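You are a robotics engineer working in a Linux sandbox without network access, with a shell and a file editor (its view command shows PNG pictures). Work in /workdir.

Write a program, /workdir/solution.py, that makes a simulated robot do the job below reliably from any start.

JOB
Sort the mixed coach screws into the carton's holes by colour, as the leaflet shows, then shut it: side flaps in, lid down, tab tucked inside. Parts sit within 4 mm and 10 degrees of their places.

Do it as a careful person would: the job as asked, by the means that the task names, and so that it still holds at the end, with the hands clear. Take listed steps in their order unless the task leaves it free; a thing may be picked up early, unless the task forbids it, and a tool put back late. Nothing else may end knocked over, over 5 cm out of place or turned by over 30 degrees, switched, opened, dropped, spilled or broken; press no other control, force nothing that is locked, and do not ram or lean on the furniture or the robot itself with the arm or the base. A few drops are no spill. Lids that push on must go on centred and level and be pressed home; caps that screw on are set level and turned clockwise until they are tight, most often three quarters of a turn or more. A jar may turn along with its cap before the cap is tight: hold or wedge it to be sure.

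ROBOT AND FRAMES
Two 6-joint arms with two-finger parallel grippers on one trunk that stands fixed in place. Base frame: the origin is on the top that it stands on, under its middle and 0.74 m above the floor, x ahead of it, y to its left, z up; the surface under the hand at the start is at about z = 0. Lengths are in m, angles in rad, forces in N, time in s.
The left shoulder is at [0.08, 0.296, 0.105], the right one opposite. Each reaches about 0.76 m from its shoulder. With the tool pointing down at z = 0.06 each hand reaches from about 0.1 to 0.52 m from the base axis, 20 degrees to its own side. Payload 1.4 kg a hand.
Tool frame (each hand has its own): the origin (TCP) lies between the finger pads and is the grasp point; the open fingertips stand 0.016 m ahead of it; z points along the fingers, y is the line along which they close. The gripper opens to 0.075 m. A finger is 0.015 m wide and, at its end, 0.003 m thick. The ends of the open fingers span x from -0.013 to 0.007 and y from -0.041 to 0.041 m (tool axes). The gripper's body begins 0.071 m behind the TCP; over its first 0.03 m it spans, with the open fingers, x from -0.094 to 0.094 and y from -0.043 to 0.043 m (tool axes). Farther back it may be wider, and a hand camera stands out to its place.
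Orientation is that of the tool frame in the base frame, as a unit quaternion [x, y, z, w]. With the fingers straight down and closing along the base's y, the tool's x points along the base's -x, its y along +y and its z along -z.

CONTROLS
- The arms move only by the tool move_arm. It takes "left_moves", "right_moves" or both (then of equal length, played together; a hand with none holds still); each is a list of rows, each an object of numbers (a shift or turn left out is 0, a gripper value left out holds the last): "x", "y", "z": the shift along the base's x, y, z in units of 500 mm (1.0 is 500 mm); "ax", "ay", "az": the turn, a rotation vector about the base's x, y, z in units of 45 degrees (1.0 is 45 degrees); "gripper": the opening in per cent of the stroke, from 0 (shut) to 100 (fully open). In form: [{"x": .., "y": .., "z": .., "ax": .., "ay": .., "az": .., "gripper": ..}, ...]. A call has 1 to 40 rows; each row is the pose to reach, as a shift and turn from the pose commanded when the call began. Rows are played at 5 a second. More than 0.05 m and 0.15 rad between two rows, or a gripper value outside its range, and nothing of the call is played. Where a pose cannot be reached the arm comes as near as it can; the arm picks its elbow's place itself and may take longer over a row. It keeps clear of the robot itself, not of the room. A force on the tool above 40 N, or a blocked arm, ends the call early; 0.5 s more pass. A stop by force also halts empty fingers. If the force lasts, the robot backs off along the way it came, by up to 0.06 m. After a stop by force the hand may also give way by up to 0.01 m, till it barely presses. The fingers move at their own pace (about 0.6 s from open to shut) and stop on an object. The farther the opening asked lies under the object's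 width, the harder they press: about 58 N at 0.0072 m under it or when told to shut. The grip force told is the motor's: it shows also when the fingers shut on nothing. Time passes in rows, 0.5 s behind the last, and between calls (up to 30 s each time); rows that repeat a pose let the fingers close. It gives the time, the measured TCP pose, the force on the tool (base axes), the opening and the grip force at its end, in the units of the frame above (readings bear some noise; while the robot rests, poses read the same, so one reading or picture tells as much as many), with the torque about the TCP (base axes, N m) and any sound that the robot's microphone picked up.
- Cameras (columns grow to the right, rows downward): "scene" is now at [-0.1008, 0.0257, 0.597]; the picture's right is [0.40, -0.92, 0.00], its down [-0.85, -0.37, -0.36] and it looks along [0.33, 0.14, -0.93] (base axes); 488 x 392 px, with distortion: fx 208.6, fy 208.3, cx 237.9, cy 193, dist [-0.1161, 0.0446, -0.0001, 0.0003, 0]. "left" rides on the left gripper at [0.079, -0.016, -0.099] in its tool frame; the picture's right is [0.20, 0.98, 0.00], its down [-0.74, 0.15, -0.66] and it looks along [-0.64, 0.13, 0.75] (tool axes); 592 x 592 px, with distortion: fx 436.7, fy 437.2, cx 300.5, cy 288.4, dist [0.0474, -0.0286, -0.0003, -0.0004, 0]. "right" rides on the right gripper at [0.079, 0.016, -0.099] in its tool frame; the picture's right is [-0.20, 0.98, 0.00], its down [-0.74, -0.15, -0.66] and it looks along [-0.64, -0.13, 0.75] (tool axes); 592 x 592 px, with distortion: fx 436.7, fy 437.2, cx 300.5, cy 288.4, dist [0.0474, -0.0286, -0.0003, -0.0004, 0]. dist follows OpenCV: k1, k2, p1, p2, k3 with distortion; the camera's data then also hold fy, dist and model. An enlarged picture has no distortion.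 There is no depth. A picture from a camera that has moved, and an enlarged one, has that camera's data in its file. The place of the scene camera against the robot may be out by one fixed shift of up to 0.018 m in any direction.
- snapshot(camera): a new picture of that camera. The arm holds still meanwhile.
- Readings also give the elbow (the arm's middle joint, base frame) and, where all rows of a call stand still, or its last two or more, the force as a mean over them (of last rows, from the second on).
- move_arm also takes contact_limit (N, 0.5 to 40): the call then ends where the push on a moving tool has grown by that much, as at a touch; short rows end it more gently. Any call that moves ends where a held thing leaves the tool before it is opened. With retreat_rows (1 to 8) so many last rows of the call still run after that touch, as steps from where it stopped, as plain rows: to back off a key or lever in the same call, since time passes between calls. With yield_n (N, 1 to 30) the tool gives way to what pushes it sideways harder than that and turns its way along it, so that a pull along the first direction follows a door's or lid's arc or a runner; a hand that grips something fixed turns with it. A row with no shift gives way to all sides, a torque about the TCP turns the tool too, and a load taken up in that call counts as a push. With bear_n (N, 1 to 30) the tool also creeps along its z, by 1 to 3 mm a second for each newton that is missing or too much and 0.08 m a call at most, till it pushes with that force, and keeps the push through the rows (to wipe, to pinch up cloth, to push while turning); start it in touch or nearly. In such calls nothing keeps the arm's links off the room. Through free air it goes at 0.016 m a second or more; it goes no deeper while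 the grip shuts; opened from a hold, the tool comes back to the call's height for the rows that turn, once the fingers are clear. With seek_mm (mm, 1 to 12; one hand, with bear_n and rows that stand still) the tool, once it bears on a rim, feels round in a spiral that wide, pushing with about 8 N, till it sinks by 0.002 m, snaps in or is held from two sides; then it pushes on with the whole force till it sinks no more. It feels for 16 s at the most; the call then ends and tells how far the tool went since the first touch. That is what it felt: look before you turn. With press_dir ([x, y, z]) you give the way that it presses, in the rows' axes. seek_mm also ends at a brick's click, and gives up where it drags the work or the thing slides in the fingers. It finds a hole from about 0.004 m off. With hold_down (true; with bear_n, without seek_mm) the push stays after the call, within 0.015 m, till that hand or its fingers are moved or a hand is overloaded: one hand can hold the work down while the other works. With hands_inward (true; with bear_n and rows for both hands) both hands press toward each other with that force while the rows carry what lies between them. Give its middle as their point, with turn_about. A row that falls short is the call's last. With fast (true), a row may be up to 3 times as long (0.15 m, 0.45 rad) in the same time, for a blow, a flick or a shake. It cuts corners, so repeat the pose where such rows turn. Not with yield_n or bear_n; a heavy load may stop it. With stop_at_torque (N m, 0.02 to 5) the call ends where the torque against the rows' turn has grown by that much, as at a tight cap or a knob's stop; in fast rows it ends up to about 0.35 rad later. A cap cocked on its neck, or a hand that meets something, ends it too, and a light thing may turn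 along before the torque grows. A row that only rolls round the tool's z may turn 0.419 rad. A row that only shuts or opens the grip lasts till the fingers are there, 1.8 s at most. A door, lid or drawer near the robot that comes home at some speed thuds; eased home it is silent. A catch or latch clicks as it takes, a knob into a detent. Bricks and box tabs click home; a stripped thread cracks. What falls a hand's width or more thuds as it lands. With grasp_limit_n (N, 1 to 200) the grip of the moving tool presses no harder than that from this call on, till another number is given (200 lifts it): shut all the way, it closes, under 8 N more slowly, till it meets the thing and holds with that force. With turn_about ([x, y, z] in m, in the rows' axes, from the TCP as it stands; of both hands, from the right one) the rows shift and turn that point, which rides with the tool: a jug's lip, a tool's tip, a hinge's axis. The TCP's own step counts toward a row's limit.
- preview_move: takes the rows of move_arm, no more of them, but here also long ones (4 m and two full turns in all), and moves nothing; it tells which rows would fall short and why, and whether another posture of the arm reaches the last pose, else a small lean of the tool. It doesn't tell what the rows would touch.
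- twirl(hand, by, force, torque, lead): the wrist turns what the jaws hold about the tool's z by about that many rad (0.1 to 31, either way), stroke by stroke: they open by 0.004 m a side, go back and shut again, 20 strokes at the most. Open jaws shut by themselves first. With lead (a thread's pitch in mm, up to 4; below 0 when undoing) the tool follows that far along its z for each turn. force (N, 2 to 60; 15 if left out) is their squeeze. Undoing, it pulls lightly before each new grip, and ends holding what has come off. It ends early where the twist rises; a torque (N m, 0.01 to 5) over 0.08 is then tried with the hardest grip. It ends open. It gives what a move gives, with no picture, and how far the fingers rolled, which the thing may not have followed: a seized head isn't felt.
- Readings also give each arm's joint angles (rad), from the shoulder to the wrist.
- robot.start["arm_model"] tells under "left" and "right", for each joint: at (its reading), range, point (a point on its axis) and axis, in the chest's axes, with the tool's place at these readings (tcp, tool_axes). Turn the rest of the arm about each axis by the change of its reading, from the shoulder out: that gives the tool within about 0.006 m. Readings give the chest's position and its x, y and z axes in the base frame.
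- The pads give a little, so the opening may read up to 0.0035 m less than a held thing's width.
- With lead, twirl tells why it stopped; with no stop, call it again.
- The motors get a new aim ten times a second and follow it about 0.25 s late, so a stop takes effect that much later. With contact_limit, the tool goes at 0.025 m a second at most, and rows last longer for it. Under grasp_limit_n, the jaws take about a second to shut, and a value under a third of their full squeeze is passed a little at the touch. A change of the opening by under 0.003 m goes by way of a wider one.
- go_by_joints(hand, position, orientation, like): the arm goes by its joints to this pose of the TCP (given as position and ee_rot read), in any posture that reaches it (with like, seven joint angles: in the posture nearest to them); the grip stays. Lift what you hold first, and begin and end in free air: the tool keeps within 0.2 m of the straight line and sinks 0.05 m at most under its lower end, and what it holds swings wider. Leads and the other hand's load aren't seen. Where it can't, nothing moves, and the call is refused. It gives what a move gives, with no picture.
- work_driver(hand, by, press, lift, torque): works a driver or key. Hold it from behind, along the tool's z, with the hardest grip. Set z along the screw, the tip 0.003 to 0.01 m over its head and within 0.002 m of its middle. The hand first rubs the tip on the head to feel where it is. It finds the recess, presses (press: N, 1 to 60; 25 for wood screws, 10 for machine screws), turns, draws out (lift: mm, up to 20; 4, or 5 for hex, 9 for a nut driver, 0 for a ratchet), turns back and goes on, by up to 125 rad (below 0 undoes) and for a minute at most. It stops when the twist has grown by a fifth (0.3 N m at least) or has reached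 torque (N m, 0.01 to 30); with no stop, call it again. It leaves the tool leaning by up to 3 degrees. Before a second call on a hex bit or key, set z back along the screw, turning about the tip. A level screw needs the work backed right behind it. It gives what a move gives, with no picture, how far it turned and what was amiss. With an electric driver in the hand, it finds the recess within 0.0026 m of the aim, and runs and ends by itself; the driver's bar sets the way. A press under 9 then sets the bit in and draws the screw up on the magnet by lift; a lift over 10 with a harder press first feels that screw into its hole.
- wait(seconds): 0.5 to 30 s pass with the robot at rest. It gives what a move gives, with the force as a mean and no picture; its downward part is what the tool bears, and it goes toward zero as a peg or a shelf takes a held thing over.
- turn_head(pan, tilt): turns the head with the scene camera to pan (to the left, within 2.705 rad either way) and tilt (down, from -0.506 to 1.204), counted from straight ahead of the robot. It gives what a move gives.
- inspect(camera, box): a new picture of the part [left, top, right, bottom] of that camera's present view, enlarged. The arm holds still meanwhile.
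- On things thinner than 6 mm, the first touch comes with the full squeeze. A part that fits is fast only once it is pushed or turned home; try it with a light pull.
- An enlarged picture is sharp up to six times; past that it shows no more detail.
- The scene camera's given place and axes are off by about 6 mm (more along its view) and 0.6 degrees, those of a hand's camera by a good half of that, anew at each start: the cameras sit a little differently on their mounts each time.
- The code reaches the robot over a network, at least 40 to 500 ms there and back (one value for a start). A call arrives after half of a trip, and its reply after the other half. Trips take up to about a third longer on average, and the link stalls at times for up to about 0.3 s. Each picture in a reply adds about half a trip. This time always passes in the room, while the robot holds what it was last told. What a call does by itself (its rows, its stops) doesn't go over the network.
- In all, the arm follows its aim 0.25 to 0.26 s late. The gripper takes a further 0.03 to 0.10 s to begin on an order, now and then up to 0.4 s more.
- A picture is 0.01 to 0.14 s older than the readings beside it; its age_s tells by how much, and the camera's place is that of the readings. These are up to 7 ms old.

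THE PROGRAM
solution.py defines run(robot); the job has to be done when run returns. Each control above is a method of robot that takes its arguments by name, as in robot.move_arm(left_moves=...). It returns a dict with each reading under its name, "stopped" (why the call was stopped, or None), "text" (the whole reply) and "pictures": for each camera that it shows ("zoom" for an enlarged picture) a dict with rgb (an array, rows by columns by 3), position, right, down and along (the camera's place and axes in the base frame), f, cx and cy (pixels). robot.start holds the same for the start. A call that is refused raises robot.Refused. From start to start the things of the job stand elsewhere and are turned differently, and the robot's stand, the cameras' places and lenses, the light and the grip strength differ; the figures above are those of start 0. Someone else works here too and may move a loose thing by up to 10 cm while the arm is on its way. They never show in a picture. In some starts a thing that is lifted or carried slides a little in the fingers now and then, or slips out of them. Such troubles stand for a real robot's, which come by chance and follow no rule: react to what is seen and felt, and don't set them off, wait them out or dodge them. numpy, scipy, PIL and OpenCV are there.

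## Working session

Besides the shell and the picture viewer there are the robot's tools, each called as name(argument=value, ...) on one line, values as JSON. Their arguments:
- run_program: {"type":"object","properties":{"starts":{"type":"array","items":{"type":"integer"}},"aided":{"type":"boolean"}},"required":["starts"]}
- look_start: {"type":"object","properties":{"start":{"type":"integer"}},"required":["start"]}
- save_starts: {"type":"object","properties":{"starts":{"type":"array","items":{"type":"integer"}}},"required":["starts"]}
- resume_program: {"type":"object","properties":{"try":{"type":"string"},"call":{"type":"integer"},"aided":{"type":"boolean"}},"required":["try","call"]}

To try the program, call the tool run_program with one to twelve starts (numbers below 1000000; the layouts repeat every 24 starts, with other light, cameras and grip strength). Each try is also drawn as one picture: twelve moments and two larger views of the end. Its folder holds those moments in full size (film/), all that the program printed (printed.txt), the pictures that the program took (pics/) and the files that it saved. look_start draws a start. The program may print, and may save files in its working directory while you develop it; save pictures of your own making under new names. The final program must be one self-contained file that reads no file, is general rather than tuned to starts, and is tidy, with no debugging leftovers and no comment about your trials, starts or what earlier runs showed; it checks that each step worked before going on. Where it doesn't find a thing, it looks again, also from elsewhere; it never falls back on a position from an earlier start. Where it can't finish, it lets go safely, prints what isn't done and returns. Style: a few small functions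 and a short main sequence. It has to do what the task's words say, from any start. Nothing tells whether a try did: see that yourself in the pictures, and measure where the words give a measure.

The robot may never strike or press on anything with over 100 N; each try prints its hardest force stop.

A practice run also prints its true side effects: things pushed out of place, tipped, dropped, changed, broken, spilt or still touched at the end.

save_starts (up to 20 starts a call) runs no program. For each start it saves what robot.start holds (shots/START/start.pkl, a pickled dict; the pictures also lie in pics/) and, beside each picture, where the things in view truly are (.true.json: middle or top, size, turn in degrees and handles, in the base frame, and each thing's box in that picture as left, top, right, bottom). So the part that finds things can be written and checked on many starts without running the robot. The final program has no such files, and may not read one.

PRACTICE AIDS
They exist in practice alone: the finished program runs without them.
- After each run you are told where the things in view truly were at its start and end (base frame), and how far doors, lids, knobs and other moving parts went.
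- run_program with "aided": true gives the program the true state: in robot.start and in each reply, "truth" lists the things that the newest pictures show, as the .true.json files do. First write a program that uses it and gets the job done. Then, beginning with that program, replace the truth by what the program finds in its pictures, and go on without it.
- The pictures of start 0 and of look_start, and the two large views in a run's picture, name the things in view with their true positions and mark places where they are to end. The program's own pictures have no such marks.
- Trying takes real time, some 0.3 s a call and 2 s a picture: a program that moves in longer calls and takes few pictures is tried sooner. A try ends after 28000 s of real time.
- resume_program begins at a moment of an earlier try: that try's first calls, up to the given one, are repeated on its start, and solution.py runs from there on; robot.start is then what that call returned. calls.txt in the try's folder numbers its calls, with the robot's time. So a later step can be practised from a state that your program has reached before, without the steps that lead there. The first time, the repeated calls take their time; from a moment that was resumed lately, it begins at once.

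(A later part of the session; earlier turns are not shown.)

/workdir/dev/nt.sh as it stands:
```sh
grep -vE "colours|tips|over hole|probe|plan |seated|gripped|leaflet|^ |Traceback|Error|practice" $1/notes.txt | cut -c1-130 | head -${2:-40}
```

run_program(starts=[75,76,77,78], aided=true)

```text
start 75: the program ran to its end; ended at 251 s after 76 calls; force stops 0; side effects: none; picture: runs/045_start75/film.png
truly, at the start (base frame, m): coach screw carton middle [0.19, 0.147, 0.028], turned -85.0 degrees; yellow coach screw middle [0.217, 0.332, 0.029], turned -80.0 degrees; yellow coach screw middle [0.275, 0.292, 0.029], turned -80.0 degrees; yellow coach screw middle [0.135, -0.086, 0.029], turned -74.0 degrees; yellow coach screw middle [0.169, -0.024, 0.029], turned -74.0 degrees; black coach screw middle [0.226, 0.283, 0.029], turned -80.0 degrees; black coach screw middle [0.183, -0.072, 0.029], turned -74.0 degrees; zinc coach screw middle [0.267, 0.341, 0.029], turned -80.0 degrees; zinc coach screw middle [0.121, -0.038, 0.029], turned -74.0 degrees; screw block middle [0.246, 0.312, 0.014], turned -80.0 degrees; leaflet middle [0.424, 0.346, 0.133], turned -91.0 degrees; coach screw carton tab middle [0.286, 0.155, 0.132], turned to 36.0 degrees (shut 5.0, open 100.0); left coach screw carton flap middle [0.183, 0.233, 0.069], turned to 132.0 degrees (shut 0.0, open 200.0); coach screw carton lid middle [0.262, 0.153, 0.092], turned to 128.0 degrees (shut 0.0, open 200.0); right coach screw carton flap middle [0.197, 0.06, 0.068], turned to 138.0 degrees (shut 0.0, open 200.0); screw block middle [0.152, -0.055, 0.014], turned -74.0 degrees
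truly, at the end (base frame, m): coach screw carton middle [0.19, 0.147, 0.028], turned -85.0 degrees; yellow coach screw middle [0.217, 0.332, 0.029], turned -80.0 degrees; yellow coach screw middle [0.222, 0.188, 0.033], turned -180.0 degrees; yellow coach screw middle [0.135, -0.086, 0.029], turned -74.0 degrees; yellow coach screw middle [0.169, -0.024, 0.029], turned -74.0 degrees; black coach screw middle [0.226, 0.283, 0.029], turned -80.0 degrees; black coach screw middle [0.183, -0.072, 0.029], turned -74.0 degrees; zinc coach screw middle [0.267, 0.341, 0.029], turned -80.0 degrees; zinc coach screw middle [0.121, -0.038, 0.029], turned -74.0 degrees; leaflet middle [0.424, 0.346, 0.133], turned -91.0 degrees; coach screw carton tab middle [0.286, 0.155, 0.132], turned to 36.0 degrees (shut 5.0, open 100.0); left coach screw carton flap middle [0.183, 0.233, 0.069], turned to 132.0 degrees (shut 0.0, open 200.0); coach screw carton lid middle [0.262, 0.153, 0.091], turned to 128.0 degrees (shut 0.0, open 200.0); screw block middle [0.246, 0.312, 0.014], turned -80.0 degrees
truly, parts that move: coach screw carton tab turns from 5 (shut) to 100 (open) degrees: 36 at the start, 36 to 36 on the way, 36 at the end; left coach screw carton flap turns from 0 (shut) to 200 (open) degrees: 132 at the start, 132 to 132 on the way, 132 at the end; coach screw carton lid turns from 0 (shut) to 200 (open) degrees: 128 at the start, 128 to 128 on the way, 128 at the end; right coach screw carton flap turns from 0 (shut) to 200 (open) degrees: 138 at the start, 138 to 138 on the way, 138 at the end
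Looking things over again: let go for practice.
Looking things over again: no hand gets at the fallen screw.
Looking things over again: no hand gets at the fallen screw.
Looking things over again: no hand gets at the fallen screw.
 line 1552, in run
    try: _run(rec)
         ~~~~^^^^^
  File "solution.py", line 1470, in run
    gather(scene)
    ~~~~~~^^^^^^^
  File "solution.py", line 1594, in gather
    if len(FAILS) >= 3: raise SystemError('enough')
                        ^^^^^^^^^^^^^^^^^^^^^^^^^^^
SystemError: enough

start 76: the program ran to its end; ended at 455 s after 191 calls; force stops 0; side effects: none; picture: runs/045_start76/film.png
truly, at the start (base frame, m): coach screw carton middle [0.183, 0.137, 0.028], turned -88.0 degrees; yellow coach screw middle [0.249, 0.397, 0.029], turned -104.0 degrees; yellow coach screw middle [0.21, -0.168, 0.029], turned -64.0 degrees; yellow coach screw middle [0.233, -0.101, 0.029], turned -64.0 degrees; black coach screw middle [0.255, -0.146, 0.029], turned -64.0 degrees; zinc coach screw middle [0.261, 0.446, 0.029], turned -104.0 degrees; zinc coach screw middle [0.188, -0.123, 0.029], turned -64.0 degrees; leaflet middle [0.43, 0.351, 0.133], turned -87.0 degrees; left coach screw carton flap middle [0.179, 0.223, 0.069], turned to 132.0 degrees (shut 0.0, open 200.0); coach screw carton tab middle [0.279, 0.141, 0.132], turned to 36.0 degrees (shut 5.0, open 100.0); coach screw carton lid middle [0.255, 0.14, 0.092], turned to 128.0 degrees (shut 0.0, open 200.0); screw block middle [0.231, 0.427, 0.014], turned -104.0 degrees; screw block middle [0.221, -0.134, 0.014], turned -64.0 degrees; right coach screw carton flap middle [0.186, 0.05, 0.068], turned to 138.0 degrees (shut 0.0, open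 200.0)
truly, at the end (base frame, m): coach screw carton middle [0.184, 0.136, 0.028], turned -88.0 degrees; yellow coach screw middle [0.211, 0.458, 0.029], turned -104.0 degrees; yellow coach screw middle [0.253, 0.38, 0.033], turned 17.0 degrees; yellow coach screw middle [0.21, -0.168, 0.029], turned -64.0 degrees; yellow coach screw middle [0.233, -0.101, 0.029], turned -64.0 degrees; black coach screw middle [0.199, 0.409, 0.029], turned -104.0 degrees; black coach screw middle [0.255, -0.146, 0.029], turned -64.0 degrees; zinc coach screw middle [0.26, 0.445, 0.029], turned -104.0 degrees; zinc coach screw middle [0.188, -0.123, 0.029], turned -64.0 degrees; leaflet middle [0.454, 0.349, 0.133], turned -90.0 degrees; coach screw carton tab middle [0.28, 0.14, 0.132], turned to 36.0 degrees (shut 5.0, open 100.0); left coach screw carton flap middle [0.181, 0.222, 0.069], turned to 132.0 degrees (shut 0.0, open 200.0); screw block middle [0.229, 0.427, 0.014], turned -104.0 degrees; coach screw carton lid middle [0.256, 0.139, 0.091], turned to 128.3 degrees (shut 0.0, open 200.0); screw block middle [0.221, -0.134, 0.014], turned -64.0 degrees
truly, parts that move: left coach screw carton flap turns from 0 (shut) to 200 (open) degrees: 132 at the start, 132 to 132 on the way, 132 at the end; coach screw carton tab turns from 5 (shut) to 100 (open) degrees: 36 at the start, 36 to 36 on the way, 36 at the end; coach screw carton lid turns from 0 (shut) to 200 (open) degrees: 128 at the start, 128 to 128.3 on the way, 128.3 at the end; right coach screw carton flap turns from 0 (shut) to 200 (open) degrees: 138 at the start, 138 to 138 on the way, 138 at the end
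Looking things over again: let go for practice.
Looking things over again: the fingers did not get the fallen screw.
Looking things over again: the fingers did not get the fallen screw.
Looking things over again: the fingers did not get the fallen screw.
 line 1552, in run
    try: _run(rec)
         ~~~~^^^^^
  File "solution.py", line 1470, in run
    gather(scene)
    ~~~~~~^^^^^^^
  File "solution.py", line 1594, in gather
    if len(FAILS) >= 3: raise SystemError('enough')
                        ^^^^^^^^^^^^^^^^^^^^^^^^^^^
SystemError: enough

start 77: the program ran to its end; ended at 354 s after 150 calls; force stops 0; side effects: none; picture: runs/045_start77/film.png
truly, at the start (base frame, m): coach screw carton middle [0.215, 0.052, 0.028], turned -90.0 degrees; yellow coach screw middle [0.186, 0.249, 0.029], turned -104.0 degrees; yellow coach screw middle [0.246, -0.164, 0.029], turned -63.0 degrees; yellow coach screw middle [0.267, -0.096, 0.029], turned -63.0 degrees; black coach screw middle [0.175, 0.2, 0.029], turned -104.0 degrees; black coach screw middle [0.29, -0.141, 0.029], turned -63.0 degrees; zinc coach screw middle [0.235, 0.237, 0.029], turned -104.0 degrees; zinc coach screw middle [0.223, -0.12, 0.029], turned -63.0 degrees; leaflet middle [0.435, 0.271, 0.133], turned -94.0 degrees; screw block middle [0.205, 0.219, 0.014], turned -104.0 degrees; left coach screw carton flap middle [0.216, 0.138, 0.069], turned to 132.0 degrees (shut 0.0, open 200.0); screw block middle [0.257, -0.13, 0.014], turned -63.0 degrees; coach screw carton tab middle [0.311, 0.051, 0.132], turned to 36.0 degrees (shut 5.0, open 100.0); coach screw carton lid middle [0.287, 0.051, 0.092], turned to 128.0 degrees (shut 0.0, open 200.0); right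 coach screw carton flap middle [0.214, -0.036, 0.068], turned to 138.0 degrees (shut 0.0, open 200.0)
truly, at the end (base frame, m): coach screw carton middle [0.215, 0.051, 0.028], turned -90.0 degrees; yellow coach screw middle [0.196, 0.101, 0.027], turned -90.0 degrees; yellow coach screw middle [0.235, 0.102, 0.027], turned -151.0 degrees; yellow coach screw middle [0.234, 0.068, 0.027], turned -31.0 degrees; black coach screw middle [0.174, 0.2, 0.029], turned -104.0 degrees; black coach screw middle [0.29, -0.141, 0.029], turned -62.0 degrees; zinc coach screw middle [0.235, 0.237, 0.029], turned -104.0 degrees; zinc coach screw middle [0.223, -0.12, 0.029], turned -63.0 degrees; leaflet middle [0.435, 0.271, 0.133], turned -94.0 degrees; left coach screw carton flap middle [0.215, 0.137, 0.069], turned to 132.0 degrees (shut 0.0, open 200.0); screw block middle [0.256, -0.13, 0.014], turned -62.0 degrees; coach screw carton tab middle [0.311, 0.051, 0.132], turned to 36.0 degrees (shut 5.0, open 100.0); screw block middle [0.205, 0.219, 0.014], turned -104.0 degrees; right coach screw carton flap middle [0.215, -0.036, 0.068], turned to 138.0 degrees (shut 0.0, open 200.0); coach screw carton lid middle [0.287, 0.051, 0.091], turned to 128.2 degrees (shut 0.0, open 200.0)
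truly, parts that move: left coach screw carton flap turns from 0 (shut) to 200 (open) degrees: 132 at the start, 132 to 132 on the way, 132 at the end; coach screw carton tab turns from 5 (shut) to 100 (open) degrees: 36 at the start, 36 to 36 on the way, 36 at the end; coach screw carton lid turns from 0 (shut) to 200 (open) degrees: 128 at the start, 127.9 to 128.2 on the way, 128.2 at the end; right coach screw carton flap turns from 0 (shut) to 200 (open) degrees: 138 at the start, 138 to 138 on the way, 138 at the end
Looking things over again: let go for practice.
Looking things over again: not every screw is to be seen.
Looking things over again: not every screw is to be seen.
Looking things over again: not every screw is to be seen.
 line 1552, in run
    try: _run(rec)
         ~~~~^^^^^
  File "solution.py", line 1470, in run
    gather(scene)
    ~~~~~~^^^^^^^
  File "solution.py", line 1594, in gather
    if len(FAILS) >= 3: raise SystemError('enough')
                        ^^^^^^^^^^^^^^^^^^^^^^^^^^^
SystemError: enough

start 78: the program ran to its end; ended at 227 s after 75 calls; force stops 0; side effects: none; picture: runs/045_start78/film.png
truly, at the start (base frame, m): coach screw carton middle [0.205, 0.175, 0.028], turned -119.0 degrees; yellow coach screw middle [0.245, 0.343, 0.029], turned -120.0 degrees; yellow coach screw middle [0.117, -0.045, 0.029], turned -112.0 degrees; yellow coach screw middle [0.182, -0.017, 0.029], turned -112.0 degrees; black coach screw middle [0.163, -0.064, 0.029], turned -112.0 degrees; zinc coach screw middle [0.27, 0.386, 0.029], turned -120.0 degrees; zinc coach screw middle [0.135, 0.001, 0.029], turned -112.0 degrees; left coach screw carton flap middle [0.246, 0.251, 0.069], turned to 132.0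 degrees (shut 0.0, open 200.0); screw block middle [0.236, 0.377, 0.014], turned -120.0 degrees; coach screw carton lid middle [0.268, 0.14, 0.092], turned to 128.0 degrees (shut 0.0, open 200.0); coach screw carton tab middle [0.289, 0.129, 0.132], turned to 36.0 degrees (shut 5.0, open 100.0); leaflet middle [0.431, 0.458, 0.133], turned -90.0 degrees; right coach screw carton flap middle [0.162, 0.099, 0.068], turned to 138.0 degrees (shut 0.0, open 200.0); screw block middle [0.149, -0.031, 0.014], turned -112.0 degrees
truly, at the end (base frame, m): coach screw carton middle [0.205, 0.175, 0.028], turned -119.0 degrees; yellow coach screw middle [0.227, 0.411, 0.029], turned -120.0 degrees; yellow coach screw middle [0.237, 0.305, 0.005], turned -112.0 degrees; yellow coach screw middle [0.117, -0.045, 0.029], turned -112.0 degrees; yellow coach screw middle [0.182, -0.017, 0.029], turned -112.0 degrees; black coach screw middle [0.202, 0.368, 0.029], turned -120.0 degrees; black coach screw middle [0.163, -0.064, 0.029], turned -112.0 degrees; zinc coach screw middle [0.27, 0.386, 0.029], turned -120.0 degrees; zinc coach screw middle [0.135, 0.001, 0.029], turned -112.0 degrees; leaflet middle [0.431, 0.458, 0.133], turned -90.0 degrees; left coach screw carton flap middle [0.246, 0.251, 0.069], turned to 132.0 degrees (shut 0.0, open 200.0); coach screw carton tab middle [0.289, 0.129, 0.132], turned to 36.0 degrees (shut 5.0, open 100.0); screw block middle [0.236, 0.377, 0.014], turned -120.0 degrees; coach screw carton lid middle [0.268, 0.14, 0.092], turned to 128.0 degrees (shut 0.0, open 200.0); right coach screw carton flap middle [0.162, 0.099, 0.068], turned to 138.0 degrees (shut 0.0, open 200.0)
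truly, parts that move: left coach screw carton flap turns from 0 (shut) to 200 (open) degrees: 132 at the start, 132 to 132 on the way, 132 at the end; coach screw carton lid turns from 0 (shut) to 200 (open) degrees: 128 at the start, 128 to 128 on the way, 128 at the end; coach screw carton tab turns from 5 (shut) to 100 (open) degrees: 36 at the start, 36 to 36 on the way, 36 at the end; right coach screw carton flap turns from 0 (shut) to 200 (open) degrees: 138 at the start, 138 to 138 on the way, 138 at the end
Looking things over again: let go for practice.
Looking things over again: no hand gets at the fallen screw.
Looking things over again: no hand gets at the fallen screw.
Looking things over again: no hand gets at the fallen screw.
 line 1552, in run
    try: _run(rec)
         ~~~~^^^^^
  File "solution.py", line 1470, in run
    gather(scene)
    ~~~~~~^^^^^^^
  File "solution.py", line 1594, in gather
    if len(FAILS) >= 3: raise SystemError('enough')
                        ^^^^^^^^^^^^^^^^^^^^^^^^^^^
SystemError: enough
```

```bash
cd /workdir && cp dev/final_v1.py solution.py && for s in 75 76 77 78; do echo "== $s"; bash dev/nt.sh runs/045_start$s 22; done
```

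```text
== 75
#13 t11 fallen 0 None None
#38 t72 DROP at [199.81 193.81 142.79]
#49 t80 fallen 1.7 carton [-19.   34.   33.5] y[222 188  33] t86
#49 t80 TROUBLE no hand gets at the fallen screw
#59 t133 fallen 1.75 carton [-21.   34.   33.5] y[222 188  33] t86
#59 t133 TROUBLE no hand gets at the fallen screw
#69 t184 fallen 1.75 carton [-20.   34.   33.5] y[222 188  33] t86
#69 t184 TROUBLE no hand gets at the fallen screw
real 463 s cpu 169
== 76
#13 t9 fallen 0 None None
#37 t67 DROP at [175.95 162.97 120.5 ]
#48 t75 fallen 1.6 carton [-24.   20.   33.5] y[187 152  33] t86
#48 t75 take left [54.9 4.14] -0.24 [ 0.  0. 12.]
#55 t123 down [-1.3  1.   5.6] [-0.   -0.48  2.98] y[187 152  33] t86
#56 t124 nipped 0.0132 y[187 150  33] t84
#57 t127 put second block 7 [-15 55] [-0.68  0.18 -0.71]
#63 t137 loose 0.0137 y[274 398  46] t39
#64 t142 stood 0.0134 [ 0.3 -0.8  1.4] y[244 406  45] t46
#70 t148 fallen 1.68 second block [46.  21.  33.5] y[233 396  33] t86
#70 t148 take left [-58.7 -20] -1.6e-49 [ 0.  0. 12.]
#79 t178 down [ 0.6 -1.5  2.9] [0.8  0.29 1.46] y[232 397  33] t86
#80 t180 nipped 0.0133 y[231 397  33] t86
#81 t183 put second block 7 [-15 55] [-0.25  0.07 -0.97]
#88 t193 loose 0.0145 y[258 398  52] t11
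#89 t197 stood 0.0146 [1.7 0.  5.7] y[259 399  50] t14
#95 t203 fallen 1.53 second block [19.  77.   5.5] y[323 392  17] t118
#95 t203 take left [16.3 40] 0 [18.39  0.   -3.43]
#105 t233 down [-4.6 -1.9  5.8] [-1.16  0.72  2.27] y[321 396  14] t111
#106 t234 nipped 0.0064 y[321 398  14] t110
#107 t237 put second block 7 [-75 -5] [ 0.18 -0.68 -0.71]
#115 t249 loose 0.0071 y[244 412  51] t65
== 77
#13 t13 fallen 0 None None
#103 t211 DROP at [257.01 -46.81 149.49]
#114 t218 fallen 0.405 carton [-121.   -40.     5.5] y[286  -9   5] t86
#117 t218 filled 3 0.0351
#117 t218 TROUBLE not every screw is to be seen
#127 t257 fallen 0.387 carton [-114.   -10.     5.5] y[286  -9   5] t86
#130 t257 filled 3 0.0237
#130 t257 TROUBLE not every screw is to be seen
#140 t295 fallen 0.414 carton [118.   51.    5.5] y[286  -9   5] t86
#143 t295 filled 3 0.0313
#143 t295 TROUBLE not every screw is to be seen
real 552 s cpu 135
== 78
#13 t8 fallen 0 None None
#37 t61 DROP at [236.03 289.36 151.91]
#48 t67 fallen 1.52 first block [69.  16.   5.5] y[237 305   5] t86
#48 t67 TROUBLE no hand gets at the fallen screw
#58 t117 fallen 1.41 first block [70.  17.   5.5] y[237 305   5] t86
#58 t117 TROUBLE no hand gets at the fallen screw
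#68 t165 fallen 1.43 first block [69.  16.   5.5] y[237 305   5] t86
#68 t165 TROUBLE no hand gets at the fallen screw
real 456 s cpu 172
```

```bash
cd /workdir
cmp solution.py dev/final_v1.py && echo same
```

```text
same
```

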